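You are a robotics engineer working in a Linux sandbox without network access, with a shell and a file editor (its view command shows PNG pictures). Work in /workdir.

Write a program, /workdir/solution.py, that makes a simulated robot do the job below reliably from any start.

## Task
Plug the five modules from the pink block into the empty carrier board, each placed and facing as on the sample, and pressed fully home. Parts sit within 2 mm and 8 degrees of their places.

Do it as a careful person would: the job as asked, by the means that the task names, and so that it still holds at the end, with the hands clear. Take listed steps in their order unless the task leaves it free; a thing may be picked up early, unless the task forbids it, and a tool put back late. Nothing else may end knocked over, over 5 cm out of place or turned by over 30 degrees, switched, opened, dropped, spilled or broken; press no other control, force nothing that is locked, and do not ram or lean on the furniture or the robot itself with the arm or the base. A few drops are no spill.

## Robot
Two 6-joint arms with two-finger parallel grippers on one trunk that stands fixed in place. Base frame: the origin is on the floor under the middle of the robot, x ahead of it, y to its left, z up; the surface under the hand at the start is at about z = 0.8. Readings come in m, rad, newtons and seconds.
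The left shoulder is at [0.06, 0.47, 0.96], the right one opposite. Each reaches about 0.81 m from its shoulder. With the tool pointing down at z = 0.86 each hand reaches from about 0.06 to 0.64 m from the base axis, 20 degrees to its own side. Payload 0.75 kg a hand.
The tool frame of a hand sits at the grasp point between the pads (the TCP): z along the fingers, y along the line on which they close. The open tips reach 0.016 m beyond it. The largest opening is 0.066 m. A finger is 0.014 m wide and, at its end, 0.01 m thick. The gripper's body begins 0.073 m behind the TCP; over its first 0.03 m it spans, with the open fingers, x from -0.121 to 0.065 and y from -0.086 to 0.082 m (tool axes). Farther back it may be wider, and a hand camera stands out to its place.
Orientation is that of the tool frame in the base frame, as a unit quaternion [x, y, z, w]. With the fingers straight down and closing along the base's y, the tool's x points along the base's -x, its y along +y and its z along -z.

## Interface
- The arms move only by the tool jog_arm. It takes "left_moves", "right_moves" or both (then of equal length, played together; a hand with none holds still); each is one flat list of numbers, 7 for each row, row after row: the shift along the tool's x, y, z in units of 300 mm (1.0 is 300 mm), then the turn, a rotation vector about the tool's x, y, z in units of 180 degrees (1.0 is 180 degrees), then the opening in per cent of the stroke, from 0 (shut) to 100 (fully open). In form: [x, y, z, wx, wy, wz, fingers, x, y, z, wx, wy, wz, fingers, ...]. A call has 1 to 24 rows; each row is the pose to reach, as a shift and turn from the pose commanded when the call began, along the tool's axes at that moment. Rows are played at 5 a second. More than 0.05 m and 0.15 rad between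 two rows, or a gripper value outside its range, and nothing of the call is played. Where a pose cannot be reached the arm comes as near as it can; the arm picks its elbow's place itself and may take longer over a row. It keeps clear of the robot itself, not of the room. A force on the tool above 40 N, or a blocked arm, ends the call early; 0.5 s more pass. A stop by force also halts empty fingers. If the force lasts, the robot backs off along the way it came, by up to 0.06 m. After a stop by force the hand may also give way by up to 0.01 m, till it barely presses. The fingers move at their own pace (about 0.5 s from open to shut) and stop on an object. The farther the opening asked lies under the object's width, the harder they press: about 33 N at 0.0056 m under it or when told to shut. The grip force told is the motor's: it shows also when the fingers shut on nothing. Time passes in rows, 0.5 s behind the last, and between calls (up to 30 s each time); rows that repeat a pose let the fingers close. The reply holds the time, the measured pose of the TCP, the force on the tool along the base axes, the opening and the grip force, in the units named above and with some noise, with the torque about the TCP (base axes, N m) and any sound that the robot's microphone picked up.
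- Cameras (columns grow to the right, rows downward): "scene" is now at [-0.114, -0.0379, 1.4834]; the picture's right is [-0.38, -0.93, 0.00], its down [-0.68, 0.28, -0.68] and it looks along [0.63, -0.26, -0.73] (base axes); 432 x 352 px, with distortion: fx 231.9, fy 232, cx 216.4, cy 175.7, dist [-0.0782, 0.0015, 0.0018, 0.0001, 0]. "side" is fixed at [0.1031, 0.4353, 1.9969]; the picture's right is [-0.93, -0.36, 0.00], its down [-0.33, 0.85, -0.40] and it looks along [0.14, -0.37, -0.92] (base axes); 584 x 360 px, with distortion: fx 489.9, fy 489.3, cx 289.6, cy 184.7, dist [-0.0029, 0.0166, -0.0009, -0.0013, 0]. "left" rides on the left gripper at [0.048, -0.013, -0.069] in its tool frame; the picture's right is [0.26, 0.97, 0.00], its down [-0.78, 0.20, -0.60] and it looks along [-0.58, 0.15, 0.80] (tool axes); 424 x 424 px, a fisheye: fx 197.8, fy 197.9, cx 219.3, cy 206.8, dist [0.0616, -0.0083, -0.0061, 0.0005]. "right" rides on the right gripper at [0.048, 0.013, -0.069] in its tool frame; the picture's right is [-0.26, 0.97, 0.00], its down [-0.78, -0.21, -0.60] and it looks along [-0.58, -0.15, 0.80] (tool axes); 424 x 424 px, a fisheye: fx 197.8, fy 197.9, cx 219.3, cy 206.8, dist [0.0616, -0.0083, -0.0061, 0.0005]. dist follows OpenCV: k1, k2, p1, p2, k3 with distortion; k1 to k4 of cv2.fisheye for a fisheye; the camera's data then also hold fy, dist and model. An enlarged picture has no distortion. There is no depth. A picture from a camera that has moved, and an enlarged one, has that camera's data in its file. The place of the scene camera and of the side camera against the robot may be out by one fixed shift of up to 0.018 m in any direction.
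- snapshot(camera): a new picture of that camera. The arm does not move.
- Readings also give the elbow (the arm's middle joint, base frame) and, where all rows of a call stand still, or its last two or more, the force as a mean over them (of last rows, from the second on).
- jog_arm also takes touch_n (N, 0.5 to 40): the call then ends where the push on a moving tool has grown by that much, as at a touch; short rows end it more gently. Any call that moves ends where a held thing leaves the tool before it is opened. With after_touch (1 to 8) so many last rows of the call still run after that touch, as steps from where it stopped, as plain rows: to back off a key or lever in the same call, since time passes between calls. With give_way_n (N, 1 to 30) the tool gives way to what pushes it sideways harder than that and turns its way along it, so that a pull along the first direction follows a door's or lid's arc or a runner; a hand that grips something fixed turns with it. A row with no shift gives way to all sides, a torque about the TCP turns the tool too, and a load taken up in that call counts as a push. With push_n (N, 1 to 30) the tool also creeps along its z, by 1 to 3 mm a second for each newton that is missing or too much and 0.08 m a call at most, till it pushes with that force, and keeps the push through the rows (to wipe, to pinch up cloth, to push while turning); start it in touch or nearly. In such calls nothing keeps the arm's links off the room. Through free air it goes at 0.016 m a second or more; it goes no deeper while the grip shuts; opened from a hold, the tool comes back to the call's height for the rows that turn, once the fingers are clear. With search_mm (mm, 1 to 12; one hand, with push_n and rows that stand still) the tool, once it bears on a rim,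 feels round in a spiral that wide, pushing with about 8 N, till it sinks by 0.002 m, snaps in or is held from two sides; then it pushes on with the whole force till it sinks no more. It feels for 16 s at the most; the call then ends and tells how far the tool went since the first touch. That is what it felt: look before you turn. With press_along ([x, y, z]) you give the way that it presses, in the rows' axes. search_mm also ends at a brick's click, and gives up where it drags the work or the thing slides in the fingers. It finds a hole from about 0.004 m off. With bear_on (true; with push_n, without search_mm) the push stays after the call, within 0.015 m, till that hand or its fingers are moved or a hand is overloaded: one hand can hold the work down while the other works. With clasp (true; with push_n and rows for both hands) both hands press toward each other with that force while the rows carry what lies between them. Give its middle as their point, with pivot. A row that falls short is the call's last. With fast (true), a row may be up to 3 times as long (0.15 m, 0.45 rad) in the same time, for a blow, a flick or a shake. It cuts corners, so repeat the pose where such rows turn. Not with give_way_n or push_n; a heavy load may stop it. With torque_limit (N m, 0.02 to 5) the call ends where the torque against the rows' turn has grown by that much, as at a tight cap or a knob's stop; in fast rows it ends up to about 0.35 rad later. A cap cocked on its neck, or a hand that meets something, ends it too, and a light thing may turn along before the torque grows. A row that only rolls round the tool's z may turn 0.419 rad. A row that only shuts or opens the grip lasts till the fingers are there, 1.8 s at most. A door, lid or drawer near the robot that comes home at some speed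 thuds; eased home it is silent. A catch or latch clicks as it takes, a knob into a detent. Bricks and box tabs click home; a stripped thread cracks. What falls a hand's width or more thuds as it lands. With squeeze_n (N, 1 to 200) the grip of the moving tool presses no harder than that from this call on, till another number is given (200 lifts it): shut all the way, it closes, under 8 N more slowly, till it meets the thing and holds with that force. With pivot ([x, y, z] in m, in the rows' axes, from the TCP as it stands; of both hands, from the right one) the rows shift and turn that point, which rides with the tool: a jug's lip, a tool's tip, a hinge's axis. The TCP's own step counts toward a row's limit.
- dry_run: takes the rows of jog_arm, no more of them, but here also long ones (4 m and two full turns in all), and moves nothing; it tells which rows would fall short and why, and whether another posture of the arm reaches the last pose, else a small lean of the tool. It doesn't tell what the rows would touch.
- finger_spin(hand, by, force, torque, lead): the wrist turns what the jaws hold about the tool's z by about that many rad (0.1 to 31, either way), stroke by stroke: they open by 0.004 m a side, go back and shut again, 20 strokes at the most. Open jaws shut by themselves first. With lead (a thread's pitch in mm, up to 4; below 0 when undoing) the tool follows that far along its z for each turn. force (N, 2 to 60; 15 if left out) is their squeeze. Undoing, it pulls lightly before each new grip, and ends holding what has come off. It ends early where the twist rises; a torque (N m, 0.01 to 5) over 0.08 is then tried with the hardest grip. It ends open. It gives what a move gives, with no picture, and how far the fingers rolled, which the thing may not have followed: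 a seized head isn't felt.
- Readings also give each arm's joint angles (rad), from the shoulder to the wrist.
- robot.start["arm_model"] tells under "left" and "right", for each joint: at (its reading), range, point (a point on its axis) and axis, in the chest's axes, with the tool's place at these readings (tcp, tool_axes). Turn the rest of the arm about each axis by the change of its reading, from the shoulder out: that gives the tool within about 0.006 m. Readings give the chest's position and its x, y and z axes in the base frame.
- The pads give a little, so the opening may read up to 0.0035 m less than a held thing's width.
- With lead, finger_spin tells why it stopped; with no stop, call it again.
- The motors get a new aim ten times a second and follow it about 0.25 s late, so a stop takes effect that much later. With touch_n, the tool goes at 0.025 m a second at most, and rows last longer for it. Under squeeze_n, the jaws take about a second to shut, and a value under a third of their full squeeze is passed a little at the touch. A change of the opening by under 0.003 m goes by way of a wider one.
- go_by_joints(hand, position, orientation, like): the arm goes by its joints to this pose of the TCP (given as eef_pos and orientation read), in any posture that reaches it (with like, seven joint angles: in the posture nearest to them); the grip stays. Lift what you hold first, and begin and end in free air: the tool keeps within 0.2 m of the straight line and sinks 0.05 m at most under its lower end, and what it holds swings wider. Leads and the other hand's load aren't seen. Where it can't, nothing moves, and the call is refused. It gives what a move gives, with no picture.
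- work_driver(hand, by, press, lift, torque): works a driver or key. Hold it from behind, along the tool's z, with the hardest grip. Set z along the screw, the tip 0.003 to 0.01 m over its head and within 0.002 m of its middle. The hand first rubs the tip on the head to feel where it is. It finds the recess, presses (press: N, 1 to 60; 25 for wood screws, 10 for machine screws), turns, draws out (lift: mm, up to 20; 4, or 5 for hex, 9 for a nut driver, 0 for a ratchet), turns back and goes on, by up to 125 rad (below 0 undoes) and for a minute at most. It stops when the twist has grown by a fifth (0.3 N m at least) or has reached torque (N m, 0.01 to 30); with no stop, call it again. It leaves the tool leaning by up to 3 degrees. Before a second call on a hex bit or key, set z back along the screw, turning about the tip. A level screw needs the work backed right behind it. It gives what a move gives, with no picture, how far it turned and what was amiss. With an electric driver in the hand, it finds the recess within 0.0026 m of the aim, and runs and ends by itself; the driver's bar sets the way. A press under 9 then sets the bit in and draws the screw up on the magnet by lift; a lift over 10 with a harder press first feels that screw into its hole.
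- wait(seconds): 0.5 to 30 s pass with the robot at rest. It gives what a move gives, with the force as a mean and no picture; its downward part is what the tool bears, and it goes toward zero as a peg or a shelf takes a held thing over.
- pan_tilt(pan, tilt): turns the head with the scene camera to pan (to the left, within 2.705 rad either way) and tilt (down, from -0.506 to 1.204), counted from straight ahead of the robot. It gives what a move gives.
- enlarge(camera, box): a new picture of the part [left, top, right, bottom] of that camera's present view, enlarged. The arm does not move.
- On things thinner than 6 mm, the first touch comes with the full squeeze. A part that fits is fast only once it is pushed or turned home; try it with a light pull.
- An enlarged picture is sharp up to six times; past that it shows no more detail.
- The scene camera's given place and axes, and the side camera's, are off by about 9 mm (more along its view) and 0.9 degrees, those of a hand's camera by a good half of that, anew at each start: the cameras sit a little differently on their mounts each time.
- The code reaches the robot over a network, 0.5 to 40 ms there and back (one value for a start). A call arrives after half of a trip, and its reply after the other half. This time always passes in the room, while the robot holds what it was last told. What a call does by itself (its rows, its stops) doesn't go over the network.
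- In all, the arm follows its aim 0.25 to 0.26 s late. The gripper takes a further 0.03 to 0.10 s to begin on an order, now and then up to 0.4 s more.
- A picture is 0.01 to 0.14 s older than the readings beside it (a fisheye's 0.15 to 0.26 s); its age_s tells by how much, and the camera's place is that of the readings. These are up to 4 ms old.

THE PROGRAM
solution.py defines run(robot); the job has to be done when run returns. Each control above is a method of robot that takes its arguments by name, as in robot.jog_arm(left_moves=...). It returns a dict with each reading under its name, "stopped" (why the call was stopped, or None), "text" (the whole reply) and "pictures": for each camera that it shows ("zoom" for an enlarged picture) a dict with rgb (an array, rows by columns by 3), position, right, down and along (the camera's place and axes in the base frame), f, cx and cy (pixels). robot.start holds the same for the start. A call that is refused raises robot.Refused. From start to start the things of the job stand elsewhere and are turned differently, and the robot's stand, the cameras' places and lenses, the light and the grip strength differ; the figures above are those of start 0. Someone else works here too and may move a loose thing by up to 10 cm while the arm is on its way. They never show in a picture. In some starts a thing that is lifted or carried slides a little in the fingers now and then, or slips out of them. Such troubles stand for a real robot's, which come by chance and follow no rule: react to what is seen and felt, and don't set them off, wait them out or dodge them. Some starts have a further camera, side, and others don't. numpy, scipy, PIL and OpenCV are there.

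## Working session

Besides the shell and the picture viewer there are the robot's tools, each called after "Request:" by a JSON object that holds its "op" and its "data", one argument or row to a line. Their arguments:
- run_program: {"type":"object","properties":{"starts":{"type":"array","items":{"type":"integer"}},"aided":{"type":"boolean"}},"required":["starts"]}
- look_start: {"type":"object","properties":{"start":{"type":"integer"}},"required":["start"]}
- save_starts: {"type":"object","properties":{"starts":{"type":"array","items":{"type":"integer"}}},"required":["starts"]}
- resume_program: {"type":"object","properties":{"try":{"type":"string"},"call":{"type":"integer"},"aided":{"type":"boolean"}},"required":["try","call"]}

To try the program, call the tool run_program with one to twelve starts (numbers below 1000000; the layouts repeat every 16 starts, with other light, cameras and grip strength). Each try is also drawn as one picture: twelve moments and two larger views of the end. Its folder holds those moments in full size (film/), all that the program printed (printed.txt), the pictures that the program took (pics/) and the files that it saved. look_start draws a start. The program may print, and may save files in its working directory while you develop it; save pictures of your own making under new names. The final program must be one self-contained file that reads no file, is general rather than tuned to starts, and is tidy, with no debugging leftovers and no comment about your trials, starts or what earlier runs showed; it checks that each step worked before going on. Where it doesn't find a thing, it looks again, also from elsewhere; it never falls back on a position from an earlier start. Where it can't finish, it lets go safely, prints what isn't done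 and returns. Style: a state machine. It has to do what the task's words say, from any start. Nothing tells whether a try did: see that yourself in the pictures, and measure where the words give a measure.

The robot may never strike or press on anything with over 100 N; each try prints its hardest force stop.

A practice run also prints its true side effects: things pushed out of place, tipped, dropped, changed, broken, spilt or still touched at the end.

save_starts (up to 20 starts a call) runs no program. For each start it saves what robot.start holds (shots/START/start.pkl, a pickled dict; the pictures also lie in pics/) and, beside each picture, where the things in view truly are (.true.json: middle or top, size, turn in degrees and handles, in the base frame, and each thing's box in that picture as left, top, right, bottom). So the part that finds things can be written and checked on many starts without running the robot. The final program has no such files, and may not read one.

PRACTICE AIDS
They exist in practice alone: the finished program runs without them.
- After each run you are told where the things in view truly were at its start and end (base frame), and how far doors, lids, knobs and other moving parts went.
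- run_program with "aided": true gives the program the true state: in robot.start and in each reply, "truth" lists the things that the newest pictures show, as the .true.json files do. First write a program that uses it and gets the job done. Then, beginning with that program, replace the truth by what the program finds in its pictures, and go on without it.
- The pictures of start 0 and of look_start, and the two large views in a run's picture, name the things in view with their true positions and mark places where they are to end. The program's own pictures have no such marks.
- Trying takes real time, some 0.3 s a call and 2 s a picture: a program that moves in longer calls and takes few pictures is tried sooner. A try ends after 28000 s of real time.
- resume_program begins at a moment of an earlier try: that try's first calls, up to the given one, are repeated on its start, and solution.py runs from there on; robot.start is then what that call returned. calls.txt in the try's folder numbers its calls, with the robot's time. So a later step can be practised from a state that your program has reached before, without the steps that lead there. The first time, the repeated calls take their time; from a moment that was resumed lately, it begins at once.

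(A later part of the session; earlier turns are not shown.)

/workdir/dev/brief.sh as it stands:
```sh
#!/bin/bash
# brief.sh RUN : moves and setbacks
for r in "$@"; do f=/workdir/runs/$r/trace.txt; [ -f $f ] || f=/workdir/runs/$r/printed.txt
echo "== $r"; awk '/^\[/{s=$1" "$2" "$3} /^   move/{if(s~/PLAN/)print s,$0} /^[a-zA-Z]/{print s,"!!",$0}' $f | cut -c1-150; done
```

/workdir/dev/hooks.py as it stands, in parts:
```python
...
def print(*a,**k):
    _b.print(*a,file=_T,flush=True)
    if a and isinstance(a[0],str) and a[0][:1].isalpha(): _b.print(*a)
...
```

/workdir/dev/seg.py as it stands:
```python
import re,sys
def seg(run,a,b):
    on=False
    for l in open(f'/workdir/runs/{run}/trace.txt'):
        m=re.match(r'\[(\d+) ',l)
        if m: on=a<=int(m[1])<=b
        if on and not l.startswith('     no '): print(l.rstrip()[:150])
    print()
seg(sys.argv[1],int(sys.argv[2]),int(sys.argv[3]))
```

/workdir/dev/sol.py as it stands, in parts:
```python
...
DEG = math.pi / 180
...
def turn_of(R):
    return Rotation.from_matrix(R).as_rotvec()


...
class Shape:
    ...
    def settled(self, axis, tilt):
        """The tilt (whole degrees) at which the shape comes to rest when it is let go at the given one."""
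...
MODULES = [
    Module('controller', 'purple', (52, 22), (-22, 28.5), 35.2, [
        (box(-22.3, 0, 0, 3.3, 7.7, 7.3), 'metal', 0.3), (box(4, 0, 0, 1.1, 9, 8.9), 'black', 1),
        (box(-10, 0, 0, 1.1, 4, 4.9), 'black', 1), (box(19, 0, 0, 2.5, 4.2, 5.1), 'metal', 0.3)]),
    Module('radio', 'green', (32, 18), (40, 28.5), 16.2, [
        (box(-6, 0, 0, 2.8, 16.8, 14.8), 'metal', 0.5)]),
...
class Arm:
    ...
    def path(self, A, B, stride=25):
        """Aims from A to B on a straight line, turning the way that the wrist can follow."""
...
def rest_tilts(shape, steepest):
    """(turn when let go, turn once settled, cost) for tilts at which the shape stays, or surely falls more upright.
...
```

```bash
cd /workdir; bash dev/brief.sh 029_start330004 029_start310009 029_start340014 029_start350004; for r in 029_start330004 029_start310009 029_start340014 029_start350004; do echo == $r; awk '/^\[/{s=$1" "$2" "$3" "$4} /^   held/{print s,$0}' runs/$r/trace.txt | cut -c1-140; done
```

```text
== 029_start330004
[56 t94] PLAN    move blue LX c6.1 g2.5 d2.5 -5/0.74>-6/0.99 
[90 t153] PLAN    move purple RY c9.5 g0.0 d5.5 -11/1.53>-12/0.71 REST0
[114 t190] PLAN    move purple LY c3.0 g0.0 d5.5 24/0.79>24/1.08 
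[148 t229] PLAN    move green RX c11.5 g1.0 d5.5 -11/0.75>-11/0.92 REST0
[173 t266] PLAN    move green LY c4.4 g0.0 d5.5 -23/0.86>-24/0.86 
[214 t310] PLAN    move yellow RY c15.8 g0.0 d5.5 -29/0.57>-29/0.71 REST0
[235 t344] PLAN    move yellow LY c3.1 g0.0 d5.5 23/0.78>24/1.08 
[272 t394] PLAN    move red LY c17.9 g0.5 d5.5 -35/0.58>-36/1.05 REST0
[300 t430] PLAN    move red LY c3.0 g0.0 d5.5 23/0.79>24/1.38 
[341 t479] CHECK !! All five modules are plugged in as on the sample.
[341 t479] CHECK !! wall 694 cpu 73 pictures 54
== 029_start310009
[46 t86] PLAN    move blue RY c9.6 g1.5 d2.5 0/1.32>1/0.84 REST1
[70 t128] PLAN    move blue LY c1.6 g0.0 d5.5 -11/0.70>-12/0.88 
[103 t169] PLAN    move green RY c4.1 g0.0 d5.5 -25/1.17>-29/0.76 
[129 t216] PLAN    move green LY c4.6 g0.0 d5.5 -32/1.21>0/0.64 
[134 t234] PLAN    move green RY c2.9 g0.0 d5.5 12/0.97>-29/0.76 
[165 t286] PLAN    move green RX c13.3 g1.0 d5.5 -19/1.37>36/1.15 REST0
[187 t324] PLAN    move green LX c2.5 g1.0 d5.5 -11/0.71>-12/0.88 
[223 t368] PLAN    move yellow LX c11.4 g1.0 d5.5 -24/0.87>-24/0.85 REST0
[244 t400] PLAN    move yellow LY c2.5 g0.0 d5.5 18/0.70>18/1.20 
[283 t448] PLAN    move purple RX c16.0 g2.0 d5.5 -29/0.64>-29/1.45 REST0
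[311 t490] PLAN    move purple LY c1.5 g0.0 d5.5 12/0.71>12/1.17 
[353 t540] PLAN    move red RY c13.8 g0.0 d5.5 -22/1.22>18/0.97 REST60
[379 t576] PLAN    move red RY c13.8 g0.0 d5.5 -22/1.12>18/0.97 REST60
[402 t607] PLAN    move red RY c14.5 g0.2 d5.5 10/1.11>-30/0.88 REST60
[425 t641] PLAN    move red RY c14.3 g0.2 d5.5 -8/1.09>30/0.88 REST60
[452 t680] PLAN    move red RY c13.8 g0.0 d5.5 -22/0.90>18/0.96 REST60
[474 t712] PLAN    move red RY c15.9 g0.0 d5.5 -40/1.13>0/0.90 REST60
[498 t742] PLAN    move red RY c14.2 g0.0 d5.5 -20/0.94>24/0.91 REST60
[521 t772] PLAN    move red RY c16.7 g2.6 d5.5 28/1.15>-12/0.99 REST60
[544 t808] PLAN    move red RY c16.8 g0.0 d5.5 -22/1.11>18/0.93 REST60
[568 t844] PLAN    move red RY c17.5 g0.2 d5.5 10/1.08>-30/0.86 REST60
[590 t878] PLAN    move red LY c3.9 g0.0 d5.5 -31/0.90>24/1.57 
[626 t923] CHECK !! All five modules are plugged in as on the sample.
[626 t923] CHECK !! wall 1332 cpu 192 pictures 89
== 029_start340014
[48 t88] PLAN    move green LY c0.8 g0.0 d5.5 -6/1.18>-6/0.82 
[80 t128] PLAN    move yellow LY c3.4 g0.0 d5.5 -23/0.73>-24/1.32 
[117 t165] PLAN    move blue RY c12.1 g0.0 d5.5 23/0.63>24/0.84 REST1
[138 t203] PLAN    move blue LY c2.6 g0.0 d5.5 -18/0.69>-17/1.41 
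[170 t242] PLAN    move purple RY c7.4 g0.0 d5.5 0/1.35>0/1.02 REST0
[195 t277] PLAN    move purple LY c2.3 g0.0 d5.5 -18/0.72>-17/1.29 
[233 t320] PLAN    move red LX c7.3 g3.5 d2.5 -12/0.77>-11/1.47 
[271 t357] CHECK !! All five modules are plugged in as on the sample.
[271 t357] CHECK !! wall 512 cpu 42 pictures 44
== 029_start350004
[49 t78] PLAN    move blue LX c6.4 g2.5 d2.5 -5/0.70>-6/0.99 
[84 t142] PLAN    move purple RY c9.4 g0.0 d5.5 -11/1.54>-11/0.71 REST0
[108 t181] PLAN    move purple LY c2.9 g0.0 d5.5 24/0.82>24/1.10 
[123 t207] PLUG_IN !! plug_in (controller): the module did not snap home
[160 t236] PLUG_IN !! plug_in (controller): the module did not snap home
[196 t264] PLUG_IN !! plug_in (controller): the module did not snap home
[229 t290] PLUG_IN !! plug_in (controller): the module did not snap home
[269 t328] PLAN    move purple LY c3.0 g0.0 d5.5 24/0.80>24/1.10 
[303 t363] PLAN    move green RY c10.8 g0.0 d5.5 12/0.86>12/0.73 REST0
[333 t412] PLAN    move green LX c3.9 g1.0 d5.5 -23/0.83>-24/0.86 
[381 t470] PLAN    move yellow RY c15.7 g0.0 d5.5 -29/0.54>-29/0.78 REST0
[402 t504] PLAN    move yellow LY c3.0 g0.0 d5.5 23/0.79>24/1.10 
[442 t557] PLAN    move red LY c18.0 g0.5 d5.5 -35/0.57>-36/1.03 REST0
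[465 t588] PLAN    move red LY c3.1 g0.0 d5.5 23/0.78>24/1.40 
[498 t632] CHECK !! All five modules are plugged in as on the sample.
[498 t632] CHECK !! wall 941 cpu 89 pictures 64
== 029_start330004
[66 t136] ALIGN blue    held [-0.6  0.1 -0.6  0.2  1.1 -0.3] goal [ 0.   0.1 -0.  -0.   0.1  0. ]
[103 t182] ALIGN purple    held [-0.3 -0.2 -1.6 -2.9  0.3  1.5] goal [-1.3 -2.5  0.  -0.   0.  -0.4]
[126 t213] ALIGN purple    held [ 1.1  0.   0.6 -0.6 -0.1 -0.5] goal [-0.5  0.  -0.5 -0.   0.  -0.2]
[159 t255] ALIGN green    held [-1.4 -0.2 -3.1 -2.6  0.1  1. ] goal [-0.4  0.5  0.   0.   0.  -0.1]
[189 t292] ALIGN green    held [ 0.2  0.1 -0.8 -1.3  0.6 -0.4] goal [-0.1  0.9 -1.   0.1  0.1 -0.2]
[225 t336] ALIGN yellow    held [-0.4 -0.2  0.9  0.5  0.8  0.5] goal [-0.8 -1.4  0.   0.   0.   0.1]
[251 t379] ALIGN yellow    held [ 0.7  0.1  3.6  2.2 -0.8  1.2] goal [-0.2  0.1 -0.4 -0.   0.  -0.2]
[287 t420] ALIGN red    held [-1.6 -0.1 -1.1  2.7 -0.1  0.5] goal [-3.   2.8  0.   0.   0.  -0.2]
[315 t459] ALIGN red    held [ 1.7  0.   0.5  0.4 -4.4 -0.1] goal [ 0.1 -0.6 -0.1 -0.   0.1 -0.1]
== 029_start310009
[56 t117] ALIGN blue    held [-0.5 -0.4 -0.   0.8 -0.6 -0.3] goal [ 5.   2.1  0.   0.   0.  -0.2]
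[83 t154] ALIGN blue    held [-1.   0.1 -0.2  0.1  0.6  0.3] goal [ 0.  -0.9  1.4 -0.1 -0.  -0.1]
[116 t201] ALIGN green    held [-1.5  1.3 -4.7 -5.1 -7.8 -2.8] goal 
[118 t207] ALIGN green    held [-0.3 -0.5  1.   1.7  1.4  1. ] goal [ 0.   0.   0.  -0.   0.   0.2]
[148 t264] ALIGN green    held [ 0.1  0.5 -6.  -1.9 -5.1 -1.2] goal 
[150 t271] ALIGN green    held [ 1.3  0.9 -2.1 -4.6 -3.7 -1.3] goal 
[152 t277] ALIGN green    held [ 0.  -0.  -0.2 -0.4 -0.4 -0.1] goal [ 1.6 -0.6  0.  -0.   0.  -0.9]
[176 t316] ALIGN green    held [-0.9 -0.3  0.9  1.2  0.1  1. ] goal [ 1.5 -1.1  0.  -0.   0.  -0.9]
[203 t353] ALIGN green    held [-3.   0.2 -1.7 -0.1 -0.5  0.6] goal [-0.4 -0.5  1.2 -0.1 -0.  -0.1]
[234 t393] ALIGN yellow    held [ 0.5  0.2 -0.9 -0.8  0.9  1.2] goal [ 0.8  0.   0.  -0.  -0.   0.1]
[258 t429] ALIGN yellow    held [ 1.5  0.1 -2.7  0.6  0.9  0.1] goal [-1.  -0.3  0.1 -0.   0.  -0.3]
[297 t479] ALIGN purple    held [ 0.7 -0.3 -2.1 -1.2 -1.4  0.3] goal [-2.9  2.3  0.   0.   0.   1.3]
[327 t516] ALIGN purple    held [ 1.2  0.2 -2.   3.1 -0.2  1. ] goal [-1.  -0.7  0.5 -0.   0.  -0.3]
[367 t567] ALIGN red    held [-2.3 -0.6  0.1  0.8 -0.1  0.8] goal [ 2.8 -1.8  0.  -0.   0.  -0.5]
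[391 t598] ALIGN red    held [-1.6 -0.5 -0.   1.   0.4  0.6] goal [ 0.2 -2.7  0.   0.  -0.  -0.4]
[414 t632] ALIGN red    held [ 0.  -0.   0.   1.1 -0.3  0.7] goal [ 1.2 -0.2  0.  -0.  -0.  -1. ]
[439 t669] ALIGN red    held [ 0.2 -0.5 -1.7  1.6  1.   1.7] goal [ 0.5 -1.7  0.   0.   0.  -0.9]
[463 t704] ALIGN red    held [-0.2 -0.6  0.6  1.   0.7  0.3] goal [-1.4 -1.4  0.  -0.  -0.  -0.6]
[486 t733] ALIGN red    held [-3.  -0.6 -2.2  0.8 -6.   0.4] goal [ 1.  -0.1  0.  -0.  -0.  -0.6]
[510 t763] ALIGN red    held [-1.9 -0.5 -1.2  0.7  0.5  1.1] goal [ 0.8 -0.8  0.  -0.  -0.  -0.7]
[534 t800] ALIGN red    held [ 0.6 -0.6 -0.2  0.9 -0.3  0.4] goal [ 0.1 -2.9  0.  -0.   0.  -0.4]
[556 t835] ALIGN red    held [-2.3 -0.6 -0.4  1.   0.4  0.5] goal [ 1.5 -0.6 -0.  -0.   0.  -1. ]
[580 t870] ALIGN red    held [ 1.5 -0.1 -1.8  1.4 -0.1  1.3] goal [ 0.9 -0.8  0.  -0.  -0.  -0.7]
[606 t908] ALIGN red    held [-0.9  0.1 -0.7  0.  -0.1 -0.3] goal [-1.9 -0.7  0.2 -0.   0.2 -0.2]
== 029_start340014
[59 t112] ALIGN green    held [-1.4  0.3  1.   0.5 -0.4 -0.1] goal [-0.4 -0.4 -0.2  0.1  0.  -0.1]
[95 t149] ALIGN yellow    held [-0.5  0.1 -0.3 -1.8  0.1  0.8] goal [-0.3 -0.5  0.2  0.   0.1 -0.2]
[128 t196] ALIGN blue    held [-1.  -0.2  0.2 -0.1  0.9  0. ] goal [ 0.1  1.2  0.   0.  -0.   0.1]
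[152 t228] ALIGN blue    held [-3.2  0.5 -0.9 -1.3 -0.6  0.5] goal [ 0.3 -0.8  0.2  0.   0.1 -0.2]
[182 t267] ALIGN purple    held [-0.5 -0.1 -2.5 -1.6  0.3 -0. ] goal [-0.8  2.   0.  -0.   0.  -0.2]
[209 t302] ALIGN purple    held [-2.8  0.1 -1.1  2.2  0.  -1. ] goal [ 0.4 -0.8 -0.1 -0.  -0.  -0.1]
[246 t337] ALIGN red    held [ 0.4  0.2  2.7 -0.8  1.8  0.5] goal [ 0.5 -0.5 -0.  -0.  -0.   0. ]
== 029_start350004
[59 t124] ALIGN blue    held [-1.7  0.5  0.9 -0.8  0.6  0.2] goal [ 0.3  0.3  0.2  0.   0.  -0. ]
[98 t173] ALIGN purple    held [ 1.4 -0.2 -3.1 -3.1 -0.5  1.1] goal [ 3.   4.5  0.  -0.   0.  -0.7]
[120 t204] ALIGN purple    held [ 5.3  0.1 -2.3 -2.9  0.  -3.1] goal 
[122 t207] ALIGN purple    held [-0.1 -0.   0.1 -0.5  0.7 -0.3] goal [ 0.1 -1.3  0.6  0.   0.1 -0.2]
[159 t236] ALIGN purple    held [ 0.   0.1 -0.   0.2 -0.   0.9] goal [-0.2 -0.8  0.2  0.1  0.1 -0.2]
[195 t264] ALIGN purple    held [ 0.   0.2 -0.  -0.6  0.1  0.9] goal [ 0.3 -0.9  0.3  0.1  0.1 -0.2]
[228 t290] ALIGN purple    held [-0.   0.1 -0.1 -1.1  0.5  0.8] goal [ 0.  -0.8  0.3  0.1  0.1 -0.2]
[279 t345] ALIGN purple    held [ 3.4  0.2 -0.4 -4.9  0.3 -2.6] goal [ 0.  -0.6  0.1  0.1  0.1 -0.1]
[319 t396] ALIGN green    held [ 2.3 -0.1 -4.3 -3.   0.1 -0.3] goal 
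[321 t403] ALIGN green    held [-0.  -0.2  0.4 -2.3 -1.4 -0.3] goal [-1.1  0.9  0.   0.  -0.  -0.2]
[344 t436] ALIGN green    held [-4.3  1.6  1.7  0.5 -1.7 -2.5] goal [ 0.2  0.  -0.3 -0.  -0.  -0.1]
[392 t497] ALIGN yellow    held [-1.2 -0.2 -1.5 -0.9 -0.2  1.1] goal [ 0.7  1.2  0.   0.  -0.  -0. ]
[417 t539] ALIGN yellow    held [ 1.1  0.3 -1.4  0.8 -0.   0.4] goal [-1.1 -0.  -0.2 -0.   0.  -0.2]
[455 t580] ALIGN red    held [-1.5  0.4  0.6  1.2 -1.2 -0.6] goal [-2.6 -3.1  0.  -0.   0.  -0.3]
[478 t617] ALIGN red    held [ 3.   0.4 -1.2  1.   0.2  0.2] goal [ 0.1 -0.2  0.3  0.   0.  -0.2]
```

```bash
cd /workdir; python3 dev/seg.py 029_start350004 108 160; python3 dev/seg.py 029_start350004 269 303
```

```text
[108 t181] PLAN purple
   move purple LY c2.9 g0.0 d5.5 24/0.82>24/1.10
[108 t181] APPROACH purple
     fit identify purple e0.94 c0.61 d0.32 [452.2 -17.6 820.2] yaw -69.9 tilt 0.0
     fit follow_block block e0.83 c0.00 d0.26 [474.5 -48.1 808.5] yaw -88.9 tilt 0.2
   move purple LY c2.9 g0.0 d5.5 23/0.83>24/1.10
[111 t193] GRASP purple
        [-1.   0.2 22.5] 3.8
        [-1.  -0.  14.9] 5.4
        [-0.6 -0.3 10.2] 3.9
        [ 0.1 -0.4  5.5] 4.6
        [-0.2  0.7  1.4] 5.1
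        [-0.8  1.4 -1.3] 4.0
   gap -0.6000000000000014 held [ 2.1 -0.  -0.5  0.1  0.1  0. ]
[119 t201] CARRY purple
[120 t204] ALIGN purple
     fit fit_held purple e0.95 c0.00 d0.41 [500.7 132.3 844.3] yaw -87.5 tilt 4.6
   move purple LY c24.4 g0.0 d5.5 24/1.17>24/1.17
   held [ 5.3  0.1 -2.3 -2.9  0.  -3.1] goal
[121 t204] CARRY purple
[122 t207] ALIGN purple
     fit fit_held purple e0.95 c0.00 d0.45 [502.2 135.5 843.1] yaw -89.2 tilt 1.1
     fit align board e0.98 c0.00 d0.20 [474.3 108.4 812.6] yaw -89.4 tilt 0.1
   held [-0.1 -0.   0.1 -0.5  0.7 -0.3] goal [ 0.1 -1.3  0.6  0.   0.1 -0.2]
[123 t207] PLUG_IN purple
        [ 1.   1.6 17.6] 4.4
        [-0.7 -0.  16.4] 3.7
        [-1.1  0.2 11. ] 3.8
        [-1.1  0.2 10.6] 3.7
        [-1.3  0.4  9.1] 2.6
        [ 0.1 -1.2  9.4] 5.2
        [-0.1 -1.2  9.1] 3.2
        [-0.1 -1.1  8.9] 3.9
        [-0.3 -0.6  8.3] 3.7
        [-0.4 -0.5  8.1] 3.4
        [ 0.1 -0.1  7.2] 5.4
        [0.  0.3 6.1] 3.8
        [0.  0.3 5.8] 6.1
        [ 0.2 -0.7  4.8] 7.7
        [ 0.2 -0.7  4.2] 8.2
        [ 0.3 -0.8  3.9] 10.0
        [ 0.4 -0.9  3.6] 11.1
        [ 0.2 -0.8  2.7] 10.4
        [ 0.3 -0.8  1.3] 10.1
        [ 0.4 -0.8  1.2] 13.2
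        [ 0.5 -0.9  1.2] 16.9
        [ 0.5 -0.9  1. ] 17.1
        [ 0.5 -0.9  1. ] 18.2
        [ 0.6 -0.9  1. ] 20.8
        [ 0.6 -0.9  0.9] 21.8
        [ 0.5 -0.8  0.9] 20.0
        [ 0.6 -0.9  0.9] 21.0
        [ 0.6 -0.9  0.9] 22.6
        [ 0.6 -0.9  0.8] 26.5
        [ 0.6 -0.9  0.8] 27.5
        [ 0.6 -0.9  0.9] 25.7
        [ 0.6 -1.   0.9] 27.7
        [ 0.8 -0.9  0.8] 28.9
plug_in (controller): the module did not snap home
[156 t231] RECOVER purple
[158 t234] CARRY purple
[159 t236] ALIGN purple
     fit fit_held purple e0.93 c0.00 d0.46 [501.  134.4 847.7] yaw -90.0 tilt 1.6
     fit align board e0.98 c0.00 d0.20 [474.1 108.8 812.3] yaw -89.4 tilt 0.1
   held [ 0.   0.1 -0.   0.2 -0.   0.9] goal [-0.2 -0.8  0.2  0.1  0.1 -0.2]
[160 t236] PLUG_IN purple
        [-2.6  1.6 16.8] 1.2
        [-1.3  0.2  9.7] 2.7
        [-0.9  0.2  9.3] 3.9
        [0.5 0.7 8.2] 2.1
        [0.7 0.7 8.3] 1.9
        [0.8 0.6 8.4] 2.4
        [1.3 0.7 8.5] 3.1
        [ 0.8 -0.2  8.8] 4.0
        [ 2.6 -0.5  8.9] 3.6
        [ 0.6 -2.4  7.2] 6.0
        [ 0.6 -2.3  7. ] 5.4
        [ 0.5 -1.9  6.8] 5.8
        [ 0.5 -1.2  6. ] 8.3
        [ 0.5 -1.   5.9] 5.7
        [ 0.4 -0.7  5.5] 6.9
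        [ 0.7 -0.6  5.1] 6.9
        [ 0.4 -0.2  4.7] 8.0
        [ 0.8 -0.5  3.4] 8.3
        [ 0.7 -0.5  1.3] 9.9
        [ 0.7 -0.5  1.3] 12.9
        [ 0.8 -0.5  1.3] 13.8
        [ 0.9 -0.6  1.2] 15.8
        [ 1.  -0.5  1. ] 19.6
        [ 1.  -0.5  1.1] 18.7
        [ 1.  -0.6  1.1] 20.3
        [ 0.9 -0.5  1.1] 20.7
        [ 0.9 -0.5  1. ] 22.8
        [ 0.8 -0.5  1.1] 20.1
        [ 0.9 -0.5  1. ] 21.6
        [ 1.  -0.5  1. ] 23.6
        [ 1.1 -0.6  0.9] 24.5
        [ 1.1 -0.6  0.9] 27.4
plug_in (controller): the module did not snap home

[269 t328] PLAN
   move purple LY c3.0 g0.0 d5.5 24/0.80>24/1.10
[269 t328] APPROACH purple
     fit identify purple e0.95 c0.58 d0.28 [450.4 -19.4 820.2] yaw -69.2 tilt 0.0
     fit follow_block block e0.75 c0.00 d0.23 [469.4 -50.8 808.6] yaw -88.0 tilt 0.2
   move purple LY c2.9 g0.0 d5.5 23/0.83>24/1.10
[271 t335] GRASP purple
        [-0.  -0.3 16.9] 2.3
        [ 0.3 -1.1 15. ] 4.9
        [-0.3 -0.7 12. ] 4.3
        [-1.6  0.3  4.9] 4.4
        [-2.6  1.1 -1.4] 5.1
   gap -1.1000000000000014 held [ 1.3 -0.   0.3  0.1  0.4 -0.3]
[278 t342] CARRY purple
[279 t345] ALIGN purple
     fit fit_held purple e0.94 c0.00 d0.41 [504.6 131.9 844. ] yaw -89.1 tilt 5.5
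     fit align board e0.98 c0.00 d0.21 [474.3 109.  812.1] yaw -89.3 tilt 0.1
   held [ 3.4  0.2 -0.4 -4.9  0.3 -2.6] goal [ 0.  -0.6  0.1  0.1  0.1 -0.1]
[280 t345] PLUG_IN purple
        [0.  1.4 7.5] 3.2
        [0.2 1.3 7.6] 1.7
        [0.2 1.2 7.6] 2.4
        [0.2 0.4 7.2] 0.4
        [ 0.2 -0.1  6.8] 1.4
        [ 0.4 -0.7  4.7] 3.6
        [ 0.3 -0.6  4.5] 4.7
        [ 0.3 -0.7  4.4] 4.3
        [ 0.3 -0.8  4.4] 6.7
        [ 0.3 -0.6  4.3] 6.8
        [ 0.3 -0.9  4.1] 7.2
        [ 0.4 -1.2  3.5] 6.9
        [ 0.5 -1.3  3.3] 9.2
        [ 0.4 -1.2  0.7] 6.3 snap
        [ 0.4 -1.2 -0.2] 10.4
        [ 0.4 -1.2 -0.2] 10.5
        [ 0.6 -1.2 -0.5] 15.2
        [ 0.7 -1.2 -0.6] 17.0
[299 t359] RELEASE purple
[302 t363] INSPECT purple
     fit sits_home board e0.98 c0.00 d0.23 [474.2 107.9 813.6] yaw -89.3 tilt 0.0
     fit sits_home purple e0.95 c0.00 d0.60 [502.6 130.1 826.5] yaw -89.5 tilt 0.8
     sits_home purple True
[303 t363] PLAN purple
   move green RY c10.8 g0.0 d5.5 12/0.86>12/0.73 REST0
[303 t363] APPROACH green
     fit identify green e0.98 c0.69 d0.34 [ 555.9 -139.7  810.5] yaw -0.4 tilt 0.0
     fit follow_block block e0.00 c0.00 d99.00 [469.4 -50.8 809. ] yaw -88.0 tilt 0.0
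   move green RY c10.8 g0.0 d5.5 11/0.87>12/0.73 REST0
```

```bash
cd /workdir; python3 dev/seg.py 029_start310009 353 452 | grep -v '^        \[' 
```

```text
[353 t540] PLAN purple
   move red RY c13.8 g0.0 d5.5 -22/1.22>18/0.97 REST60
[353 t540] APPROACH red
     fit identify red e0.85 c0.71 d0.48 [320.5  23.3 814.4] yaw -160.9 tilt 100.5
     fit follow_block block e1.00 c0.00 d1.00 [421.8 -66.1 809.2] yaw -90.0 tilt 0.0
   move red RY c13.8 g0.0 d5.5 -22/1.22>18/0.97 REST60
[357 t552] GRASP red
   gap -1.0 held [-0.9  0.   0.2 -0.1 -0.1  0. ]
[366 t564] CARRY red
[367 t567] ALIGN red
     fit fit_held red e0.85 c0.00 d0.33 [402.8 -69.  837.9] yaw 150.3 tilt 60.2
     fit follow_block block e0.98 c0.00 d0.18 [418.9 -64.2 809.4] yaw -89.5 tilt 0.3
   held [-2.3 -0.6  0.1  0.8 -0.1  0.8] goal [ 2.8 -1.8  0.  -0.   0.  -0.5]
[368 t567] SET_DOWN red
[375 t573] RELEASE red
[378 t576] INSPECT red
     fit identify red e0.86 c0.72 d0.36 [389.3 -61.6 824.5] yaw 151.6 tilt 100.9
     fit follow_block block e0.93 c0.00 d0.21 [419.3 -63.8 811.8] yaw -89.5 tilt 0.3
[379 t576] PLAN red
   move red RY c13.8 g0.0 d5.5 -22/1.12>18/0.97 REST60
[379 t576] APPROACH red
     fit identify red e0.86 c0.66 d0.50 [390.4 -62.3 823.2] yaw 150.4 tilt 100.9
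     fit follow_block block e0.95 c0.00 d0.16 [420.2 -64.6 809.9] yaw -90.1 tilt 0.2
   move red RY c13.8 g0.0 d5.5 -22/1.13>18/0.97 REST60
[381 t583] GRASP red
   gap -1.1000000000000014 held [-1.5  0.   0.   0.2 -0.4  0.1]
[390 t596] CARRY red
[391 t598] ALIGN red
     fit fit_held red e0.82 c0.00 d0.33 [400.2 -67.2 837.2] yaw 150.3 tilt 59.2
     fit <genexpr> red e0.82 c0.00 d0.33 [400.2 -67.2 837.2] yaw 150.3 tilt 59.2
     fit <genexpr> red e0.82 c0.00 d0.33 [400.2 -67.2 837.2] yaw 150.3 tilt 59.2
     fit <genexpr> red e0.83 c0.00 d0.33 [400.2 -67.2 837.2] yaw 150.3 tilt 59.2
     fit follow_block block e0.99 c0.00 d0.18 [420.  -61.8 810.1] yaw -89.7 tilt 0.3
   held [-1.6 -0.5 -0.   1.   0.4  0.6] goal [ 0.2 -2.7  0.   0.  -0.  -0.4]
[392 t598] SET_DOWN red
[398 t604] RELEASE red
[401 t607] INSPECT red
     fit identify red e0.86 c0.71 d0.37 [386.7 -59.7 824.4] yaw 151.4 tilt 100.9
     fit follow_block block e0.95 c0.00 d0.22 [420.3 -62.  811.6] yaw -89.7 tilt 0.2
[402 t607] PLAN red
   move red RY c14.5 g0.2 d5.5 10/1.11>-30/0.88 REST60
[402 t607] APPROACH red
     fit identify red e0.84 c0.78 d0.33 [386.9 -60.1 823.3] yaw 150.4 tilt 101.2
     fit follow_block block e0.90 c0.00 d0.26 [420.8 -63.4 810. ] yaw -90.5 tilt 0.1
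   move red RY c14.5 g0.2 d5.5 11/1.12>-30/0.89 REST60
[405 t620] GRASP red
   gap -1.3999999999999986 held [-0.6  0.  -0.3 -0.5 -0.4 -0. ]
[413 t630] CARRY red
[414 t632] ALIGN red
     fit fit_held red e0.84 c0.00 d0.52 [398.8 -65.9 836.2] yaw 148.2 tilt 60.3
     fit <genexpr> red e0.76 c0.00 d0.61 [398.9 -66.2 835.6] yaw 146.9 tilt 57.6
     fit <genexpr> red e0.84 c0.00 d0.52 [398.8 -65.9 836.2] yaw 148.1 tilt 60.3
     fit <genexpr> red e0.84 c0.00 d0.52 [398.8 -65.9 836.2] yaw 148.1 tilt 60.3
     fit follow_block block e0.90 c0.00 d0.24 [419.5 -63.  810.3] yaw -89.5 tilt 0.1
   held [ 0.  -0.   0.   1.1 -0.3  0.7] goal [ 1.2 -0.2  0.  -0.  -0.  -1. ]
[415 t632] SET_DOWN red
[421 t637] RELEASE red
[424 t641] INSPECT red
     fit identify red e0.85 c0.78 d0.41 [391.4 -59.3 824.7] yaw 150.3 tilt 98.2
     fit follow_block block e0.85 c0.00 d0.24 [419.5 -63.4 811.7] yaw -89.5 tilt 0.4
[425 t641] PLAN red
   move red RY c14.3 g0.2 d5.5 -8/1.09>30/0.88 REST60
[425 t641] APPROACH red
     fit identify red e0.83 c0.71 d0.47 [392.1 -60.1 823. ] yaw 150.8 tilt 101.0
     fit follow_block block e0.97 c0.00 d0.19 [419.7 -63.9 809.8] yaw -90.0 tilt 0.2
   move red RY c16.0 g1.0 d5.5 -4/1.07>35/1.48 REST60
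[428 t653] GRASP red
   gap -1.1000000000000014 held [ 0.1 -0.  -0.9 -0.  -0.2  0.1]
[438 t666] CARRY red
[439 t669] ALIGN red
     fit fit_held red e0.79 c0.00 d0.56 [396.7 -97.3 838.9] yaw 111.3 tilt 58.5
     fit <genexpr> red e0.71 c0.00 d0.67 [396.1 -96.6 836.5] yaw 110.8 tilt 55.1
     fit <genexpr> red e0.80 c0.00 d0.54 [396.6 -97.3 838.8] yaw 111.3 tilt 58.4
     fit <genexpr> red e0.79 c0.00 d0.56 [396.7 -97.3 839. ] yaw 111.3 tilt 58.5
     fit follow_block block e0.97 c0.00 d0.33 [418.6 -61.9 810.8] yaw -89.1 tilt 0.5
   held [ 0.2 -0.5 -1.7  1.6  1.   1.7] goal [ 0.5 -1.7  0.   0.   0.  -0.9]
[440 t669] SET_DOWN red
[448 t676] RELEASE red
[451 t680] INSPECT red
     fit identify red e0.84 c0.73 d0.36 [393.4 -84.  824.1] yaw 111.5 tilt 100.7
     fit follow_block block e0.95 c0.00 d0.29 [418.7 -62.2 810.8] yaw -89.4 tilt 0.3
[452 t680] PLAN red
   move red RY c13.8 g0.0 d5.5 -22/0.90>18/0.96 REST60
[452 t680] APPROACH red
     fit identify red e0.84 c0.70 d0.48 [394.8 -86.2 822.9] yaw 110.7 tilt 100.8
     fit follow_block block e0.91 c0.00 d0.23 [420.2 -64.  809.5] yaw -89.9 tilt 0.2
   move red RY c13.8 g0.0 d5.5 -22/0.90>18/0.97 REST60
```

```bash
cd /workdir; python3 dev/seg.py 029_start310009 452 592 | grep -v '^        \[' | grep -v -e genexpr -e follow_block | cut -c1-110; cd dev; python3 show.py 029_start310009 356 367 378 463 473 580 589
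```

```text
[452 t680] PLAN red
   move red RY c13.8 g0.0 d5.5 -22/0.90>18/0.96 REST60
[452 t680] APPROACH red
     fit identify red e0.84 c0.70 d0.48 [394.8 -86.2 822.9] yaw 110.7 tilt 100.8
   move red RY c13.8 g0.0 d5.5 -22/0.90>18/0.97 REST60
[454 t690] GRASP red
   gap -1.1000000000000014 held [-0.   0.   1.3  0.1 -0.  -0.1]
[462 t700] CARRY red
[463 t704] ALIGN red
     fit fit_held red e0.86 c0.00 d0.34 [402.  -68.8 838.9] yaw 150.7 tilt 59.6
   held [-0.2 -0.6  0.6  1.   0.7  0.3] goal [-1.4 -1.4  0.  -0.  -0.  -0.6]
[464 t704] SET_DOWN red
[470 t708] RELEASE red
[473 t712] INSPECT red
     fit identify red e0.88 c0.72 d0.34 [386.8 -59.2 825.6] yaw 152.2 tilt 100.9
[474 t712] PLAN red
   move red RY c15.9 g0.0 d5.5 -40/1.13>0/0.90 REST60
[474 t712] APPROACH red
     fit identify red e0.83 c0.66 d0.47 [388.7 -59.7 821.1] yaw 150.8 tilt 95.3
   move red RY c16.1 g0.0 d5.5 -41/1.11>-6/0.91 REST60
[476 t719] GRASP red
   gap -1.1000000000000014 held [-0.9 -0.  -0.   0.4 -0.4 -0.4]
[485 t730] CARRY red
[486 t733] ALIGN red
     fit fit_held red e0.96 c0.00 d0.33 [404.4 -39.3 841.8] yaw 149.0 tilt 65.5
   held [-3.  -0.6 -2.2  0.8 -6.   0.4] goal [ 1.  -0.1  0.  -0.  -0.  -0.6]
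[487 t733] SET_DOWN red
[494 t739] RELEASE red
[497 t742] INSPECT red
     fit identify red e0.79 c0.66 d0.50 [390.8 -31.5 828.7] yaw 149.9 tilt 104.7
[498 t742] PLAN red
   move red RY c14.2 g0.0 d5.5 -20/0.94>24/0.91 REST60
[498 t742] APPROACH red
     fit identify red e0.84 c0.69 d0.48 [391.5 -32.  823.2] yaw 150.2 tilt 101.0
   move red RY c13.8 g0.0 d5.5 -23/0.94>18/0.95 REST60
[500 t748] GRASP red
   gap -1.1999999999999993 held [-1.1  0.  -0.9 -0.1 -0.  -0.2]
[509 t760] CARRY red
[510 t763] ALIGN red
     fit fit_held red e0.82 c0.00 d0.33 [403.  -67.6 838.6] yaw 149.9 tilt 59.5
   held [-1.9 -0.5 -1.2  0.7  0.5  1.1] goal [ 0.8 -0.8  0.  -0.  -0.  -0.7]
[511 t763] SET_DOWN red
[517 t768] RELEASE red
[520 t772] INSPECT red
     fit identify red e0.85 c0.72 d0.36 [390.  -58.8 823.9] yaw 154.1 tilt 100.9
[521 t772] PLAN red
   move red RY c16.7 g2.6 d5.5 28/1.15>-12/0.99 REST60
[521 t772] APPROACH red
     fit identify red e0.80 c0.67 d0.39 [391.6 -59.4 822. ] yaw 153.0 tilt 101.7
   move red RY c16.8 g2.6 d5.5 29/1.15>-12/1.00 REST60
[524 t785] GRASP red
   gap -1.1999999999999993 held [-0.8  0.   1.  -0.3 -0.1 -0. ]
[533 t797] CARRY red
[534 t800] ALIGN red
     fit fit_held red e0.86 c0.00 d0.45 [405.2 -64.  839.5] yaw 148.9 tilt 60.0
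   held [ 0.6 -0.6 -0.2  0.9 -0.3  0.4] goal [ 0.1 -2.9  0.  -0.   0.  -0.4]
[535 t800] SET_DOWN red
[540 t804] RELEASE red
[543 t808] INSPECT red
     fit identify red e0.84 c0.78 d0.44 [389.5 -59.4 825.4] yaw 151.1 tilt 100.9
[544 t808] PLAN red
   move red RY c16.8 g0.0 d5.5 -22/1.11>18/0.93 REST60
[544 t808] APPROACH red
     fit identify red e0.85 c0.67 d0.51 [391.1 -60.  822.9] yaw 150.1 tilt 100.7
   move red RY c16.8 g0.0 d5.5 -22/1.12>18/0.94 REST60
[547 t820] GRASP red
   gap -1.1000000000000014 held [-1.5  0.  -0.1 -0.1  0.  -0.1]
[555 t832] CARRY red
[556 t835] ALIGN red
     fit fit_held red e0.87 c0.00 d0.35 [403.7 -65.1 835.3] yaw 150.3 tilt 59.6
   held [-2.3 -0.6 -0.4  1.   0.4  0.5] goal [ 1.5 -0.6 -0.  -0.   0.  -1. ]
[557 t835] SET_DOWN red
[564 t840] RELEASE red
[567 t844] INSPECT red
     fit identify red e0.84 c0.70 d0.37 [391.6 -55.9 824. ] yaw 149.3 tilt 101.0
[568 t844] PLAN red
   move red RY c17.5 g0.2 d5.5 10/1.08>-30/0.86 REST60
[568 t844] APPROACH red
     fit identify red e0.84 c0.78 d0.32 [392.5 -56.1 823.2] yaw 148.8 tilt 101.2
   move red RY c17.5 g0.2 d5.5 11/1.07>-30/0.86 REST60
[571 t856] GRASP red
   gap -1.1000000000000014 held [ 0.9  0.  -2.   0.2 -0.2  0. ]
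[579 t867] CARRY red
[580 t870] ALIGN red
     fit fit_held red e0.84 c0.00 d0.55 [402.8 -63.4 836.6] yaw 148.3 tilt 60.6
   held [ 1.5 -0.1 -1.8  1.4 -0.1  1.3] goal [ 0.9 -0.8  0.  -0.  -0.  -0.7]
[581 t870] SET_DOWN red
[586 t874] RELEASE red
[589 t878] INSPECT red
     fit identify red e0.82 c0.69 d0.51 [404.8 -64.7 825.3] yaw 151.6 tilt 55.7
[590 t878] PLAN red
   move red LY c3.9 g0.0 d5.5 -31/0.90>24/1.57
[590 t878] APPROACH red
     fit identify red e0.94 c0.80 d0.31 [407.2 -66.4 823.5] yaw 151.2 tilt 55.7
   move red LY c4.0 g0.0 d5.5 -31/0.88>24/1.57
```

View /workdir/v/t.png

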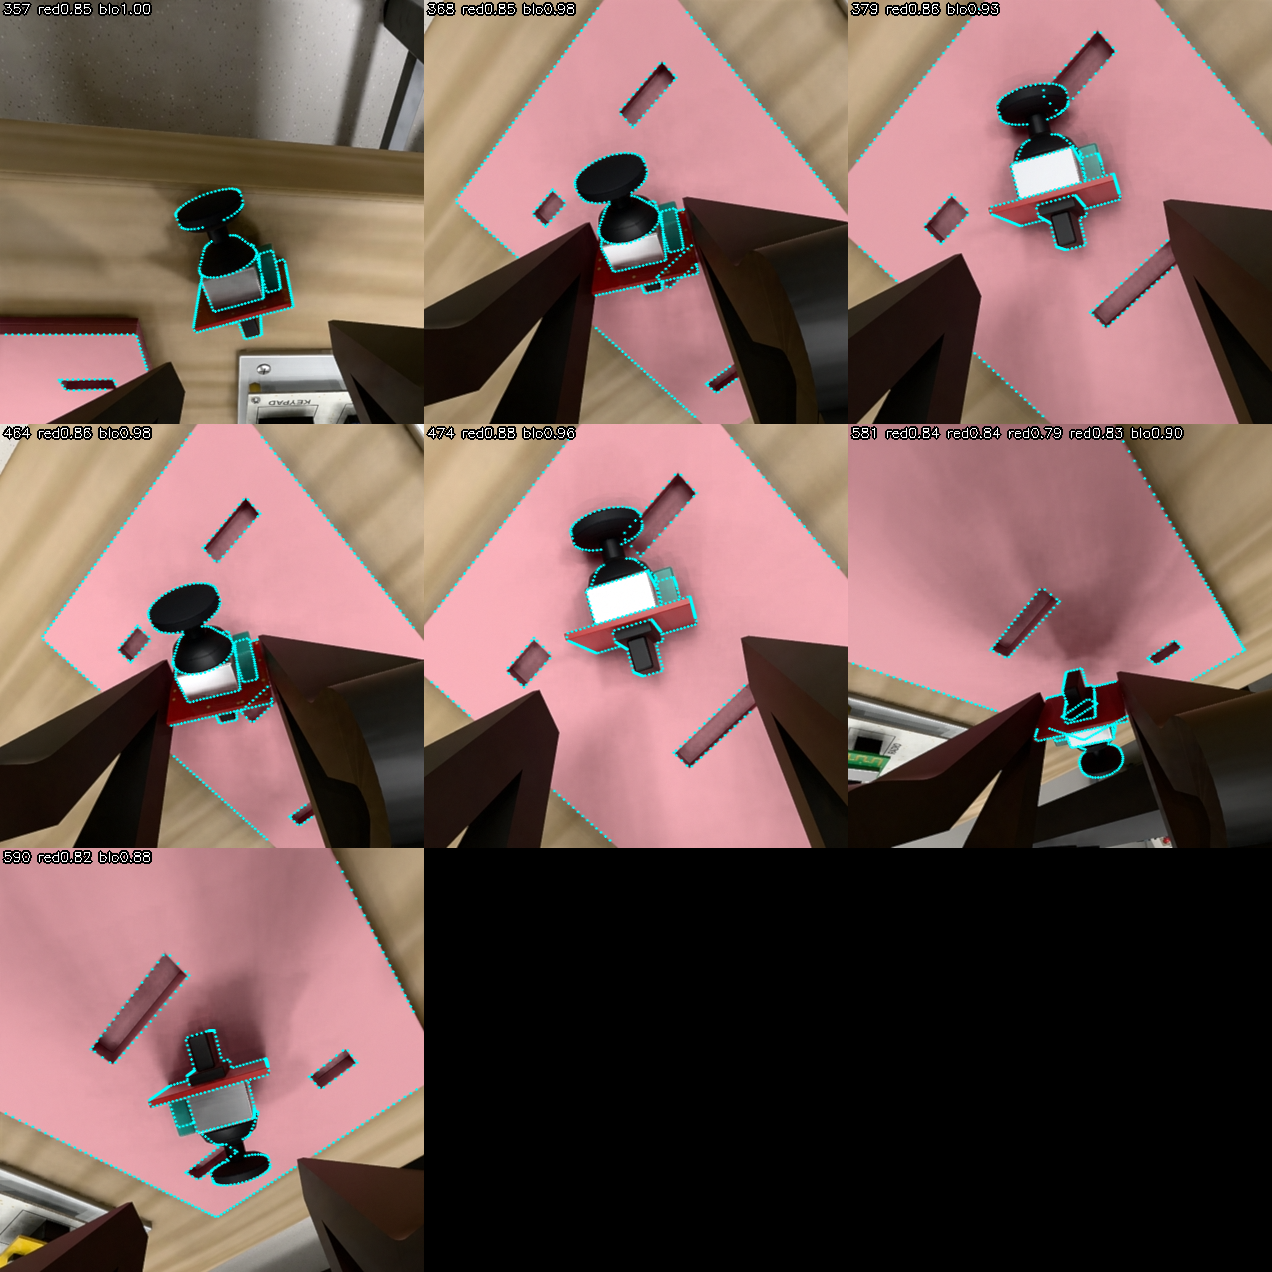

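```bash
cd /workdir/dev; cat > /tmp/a.py <<'E'
import sys; sys.path[:0]=['/workdir','/workdir/dev']
from dbg import *
for m in MODULES:
    print(m.name, m.shape.centroid.round(1))
    for a,b,c in rest_tilts(m.shape,125):
        print('   ',(turn_of(a)/DEG).round(0),(turn_of(b)/DEG).round(0),round(c,1))
s=MODULES[4].shape
for ax in (X,Y):
    print([(t,s.settled(ax,t)) for t in range(-110,111,5)])
E
python3 /tmp/a.py; head -30 dbg.py; cd ..; python3 dev/seg.py 029_start310009 0 60 | grep -e red -e '^\[' | head -30; grep -n -i -e snap -e heard runs/027_start310009/calls.txt | head -20; head -5 runs/027_start310009/calls.txt | cut -c1-250; cat runs/027_start310009/printed.txt
```

```text
controller [-0.6  0.  -3.3]
    [-100.   -0.   -0.] [-52.   0.   0.] 8.4
    [-84.   0.   0.] [-52.   0.   0.] 7.6
    [-72.   0.   0.] [-52.   0.   0.] 7.0
    [-60.   0.   0.] [-52.   0.   0.] 6.4
    [-52.   0.   0.] [-52.   0.   0.] 2.0
    [0. 0. 0.] [0. 0. 0.] 0.0
    [52.  0.  0.] [52.  0.  0.] 2.0
    [60.  0.  0.] [52.  0.  0.] 6.4
    [72.  0.  0.] [52.  0.  0.] 7.0
    [84.  0.  0.] [52.  0.  0.] 7.6
    [100.   0.   0.] [52.  0.  0.] 8.4
    [  0. -15.   0.] [0. 0. 0.] 4.8
    [ 0. 15.  0.] [0. 0. 0.] 4.8
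radio [-1.5  0.  -2.1]
    [-84.   0.   0.] [-60.   0.   0.] 7.2
    [-72.   0.   0.] [-60.   0.   0.] 6.6
    [-60.   0.   0.] [-60.   0.   0.] 2.0
    [0. 0. 0.] [0. 0. 0.] 0.0
    [60.  0.  0.] [60.  0.  0.] 2.0
    [72.  0.  0.] [60.  0.  0.] 6.6
    [84.  0.  0.] [60.  0.  0.] 7.2
    [  0. -84.   0.] [  0. -46.   0.] 7.9
    [  0. -72.   0.] [  0. -46.   0.] 7.3
    [  0. -60.   0.] [  0. -46.   0.] 6.7
    [  0. -46.   0.] [  0. -46.   0.] 2.0
    [  0. -15.   0.] [0. 0. 0.] 4.8
    [ 0. 15.  0.] [0. 0. 0.] 4.8
    [ 0. 46.  0.] [ 0. 46.  0.] 2.0
    [ 0. 60.  0.] [ 0. 46.  0.] 6.7
    [ 0. 72.  0.] [ 0. 46.  0.] 7.3
    [ 0. 84.  0.] [ 0. 46.  0.] 7.9
screen [-0.  1. -2.]
    [-85.   0.   0.] [-41.   0.   0.] 8.2
    [-73.   0.   0.] [-41.   0.   0.] 7.5
    [-61.   0.   0.] [-41.   0.   0.] 7.0
    [-42.   0.   0.] [-41.   0.   0.] 2.0
    [-1.  0.  0.] [0. 0. 0.] 0.0
    [14.  0.  0.] [0. 0. 0.] 4.8
    [40.  0.  0.] [41.  0.  0.] 2.0
    [59.  0.  0.] [41.  0.  0.] 7.0
    [71.  0.  0.] [41.  0.  0.] 7.5
    [83.  0.  0.] [41.  0.  0.] 8.2
    [ -1. -84.  -1.] [  0. -60.   0.] 7.2
    [ -1. -72.  -1.] [  0. -60.   0.] 6.6
    [ -1. -60.  -1.] [  0. -60.   0.] 2.0
    [ -1. -15.  -0.] [0. 0. 0.] 4.8
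    [-1. 15.  0.] [0. 0. 0.] 4.8
    [-1. 60.  1.] [ 0. 60.  0.] 2.0
    [-1. 72.  1.] [ 0. 60.  0.] 6.6
    [-1. 84.  1.] [ 0. 60.  0.] 7.2
keypad [-0.   0.  -1.9]
    [-106.   -0.   -0.] [-106.   -0.   -0.] 2.0
    [-84.   0.   0.] [-41.   0.   0.] 8.2
    [-72.   0.   0.] [-41.   0.   0.] 7.5
    [-60.   0.   0.] [-41.   0.   0.] 7.0
    [-41.   0.   0.] [-41.   0.   0.] 2.0
    [0. 0. 0.] [0. 0. 0.] 0.0
    [41.  0.  0.] [41.  0.  0.] 2.0
    [60.  0.  0.] [41.  0.  0.] 7.0
    [72.  0.  0.] [41.  0.  0.] 7.5
    [84.  0.  0.] [41.  0.  0.] 8.2
    [106.   0.   0.] [106.   0.   0.] 2.0
    [  -0. -106.   -0.] [  -0. -106.   -0.] 2.0
    [  0. -84.   0.] [  0. -74.   0.] 6.5
    [  0. -74.   0.] [  0. -74.   0.] 2.0
    [  0. -15.   0.] [0. 0. 0.] 4.8
    [ 0. 15.  0.] [0. 0. 0.] 4.8
    [ 0. 74.  0.] [ 0. 74.  0.] 2.0
    [ 0. 84.  0.] [ 0. 74.  0.] 6.5
    [  0. 106.   0.] [  0. 106.   0.] 2.0
thumbstick [-0.   0.1  4.5]
    [-101.   -0.   -0.] [-101.   -0.   -0.] 2.0
    [-60.   0.   0.] [-41.   0.   0.] 7.0
    [-41.   0.   0.] [-41.   0.   0.] 2.0
    [-0.  0.  0.] [0. 0. 0.] 0.0
    [41.  0.  0.] [41.  0.  0.] 2.0
    [60.  0.  0.] [41.  0.  0.] 7.0
    [105.   0.   0.] [105.   0.   0.] 2.0
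    [  -0. -101.   -0.] [  -0. -101.   -0.] 2.0
    [ -0. -60.  -0.] [  0. -60.   0.] 2.0
    [ -0. -15.  -0.] [0. 0. 0.] 4.8
    [-0. 15.  0.] [0. 0. 0.] 4.8
    [-0. 60.  0.] [ 0. 60.  0.] 2.0
    [ -0. 101.   0.] [  0. 101.   0.] 2.0
[(-110, -101), (-105, -101), (-100, -101), (-95, -101), (-90, -101), (-85, -101), (-80, -101), (-75, -101), (-70, -101), (-65, -41), (-60, -41), (-55, -41), (-50, -41), (-45, -41), (-40, -41), (-35, -41), (-30, -41), (-25, -41), (-20, -41), (-15, -41), (-10, -41), (-5, 0), (0, 0), (5, 0), (10, 0), (15, 41), (20, 41), (25, 41), (30, 41), (35, 41), (40, 41), (45, 41), (50, 41), (55, 41), (60, 41), (65, 41), (70, 105), (75, 105), (80, 105), (85, 105), (90, 105), (95, 105), (100, 105), (105, 105), (110, 105)]
[(-110, -101), (-105, -101), (-100, -101), (-95, -101), (-90, -101), (-85, -101), (-80, -101), (-75, -101), (-70, -101), (-65, -60), (-60, -60), (-55, -60), (-50, -60), (-45, -60), (-40, -60), (-35, -60), (-30, -60), (-25, 0), (-20, 0), (-15, 0), (-10, 0), (-5, 0), (0, 0), (5, 0), (10, 0), (15, 0), (20, 0), (25, 0), (30, 60), (35, 60), (40, 60), (45, 60), (50, 60), (55, 60), (60, 60), (65, 60), (70, 101), (75, 101), (80, 101), (85, 101), (90, 101), (95, 101), (100, 101), (105, 101), (110, 101)]
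import os
os.environ['OPENBLAS_NUM_THREADS']='1'
from sol import *
import pickle,time,glob
np.set_printoptions(precision=2,suppress=True,linewidth=220)
def log(run): return pickle.load(open(glob.glob(f'/workdir/runs/{run}/log.pkl')[0],'rb'))
def wr(n, im): cv2.imwrite('/workdir/v/' + n + '.png', im[:, :, ::-1])
def mosaic(n, ims, cols=3):
    h = max(i.shape[0] for i in ims); w = max(i.shape[1] for i in ims)
    W = np.zeros((h * -(-len(ims) // cols), w * min(cols, len(ims)), 3), np.uint8)
    for k, i in enumerate(ims): W[h * (k // cols):, w * (k % cols):][:i.shape[0], :i.shape[1]] = i
    wr(n, W)
def draw(view, items=(), s=1, text='', screens=()):
    im = cv2.resize(view.rgb.astype(np.uint8), None, fx=s, fy=s, interpolation=cv2.INTER_CUBIC if s>1 else cv2.INTER_AREA)
    for shape,T in items:
        for p in outline(view, shape, T, screens)[1]:
            cv2.circle(im, tuple(int(x) for x in ((p + 0.5) * s - 0.5) * 16), 12, (0, 255, 255), -1, cv2.LINE_AA, 4)
    for i,l in enumerate(text.split('\n')):
        cv2.putText(im,l,(3,13+14*i),0,0.45,(0,0,0),3);cv2.putText(im,l,(3,13+14*i),0,0.45,(255,255,255),1)
    return im
def notes(L):
    pic=None;last=L[0][2]
    for n,k,r,t in L:
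        if 'left_eef_pos' in r:last=r
        if n=='enlarge':pic=r['pictures']['zoom']
        if n=='note': yield t,k,pic,last
MOD={m.name:m for m in MODULES}
[0 t0] SURVEY
[12 t11] CALIBRATE
[37 t66] READ_SAMPLE
[43 t80] SEARCH
     fit identify red e0.92 c0.68 d5.43 [328.4  23.9 803.2] yaw -160.6 tilt 100.6
[46 t86] PLAN
[46 t86] APPROACH blue
[48 t105] GRASP blue
[55 t115] CARRY blue
[56 t117] ALIGN blue
[57 t117] SET_DOWN blue
7:7 11.1 s snapshot
1 0.8 s go_by_joints
2 1.6 s go_by_joints
3 5.3 s jog_arm
4 8.8 s jog_arm
5 10.0 s pan_tilt
plug_in (radio): the module did not snap home
All five modules are plugged in as on the sample.
```

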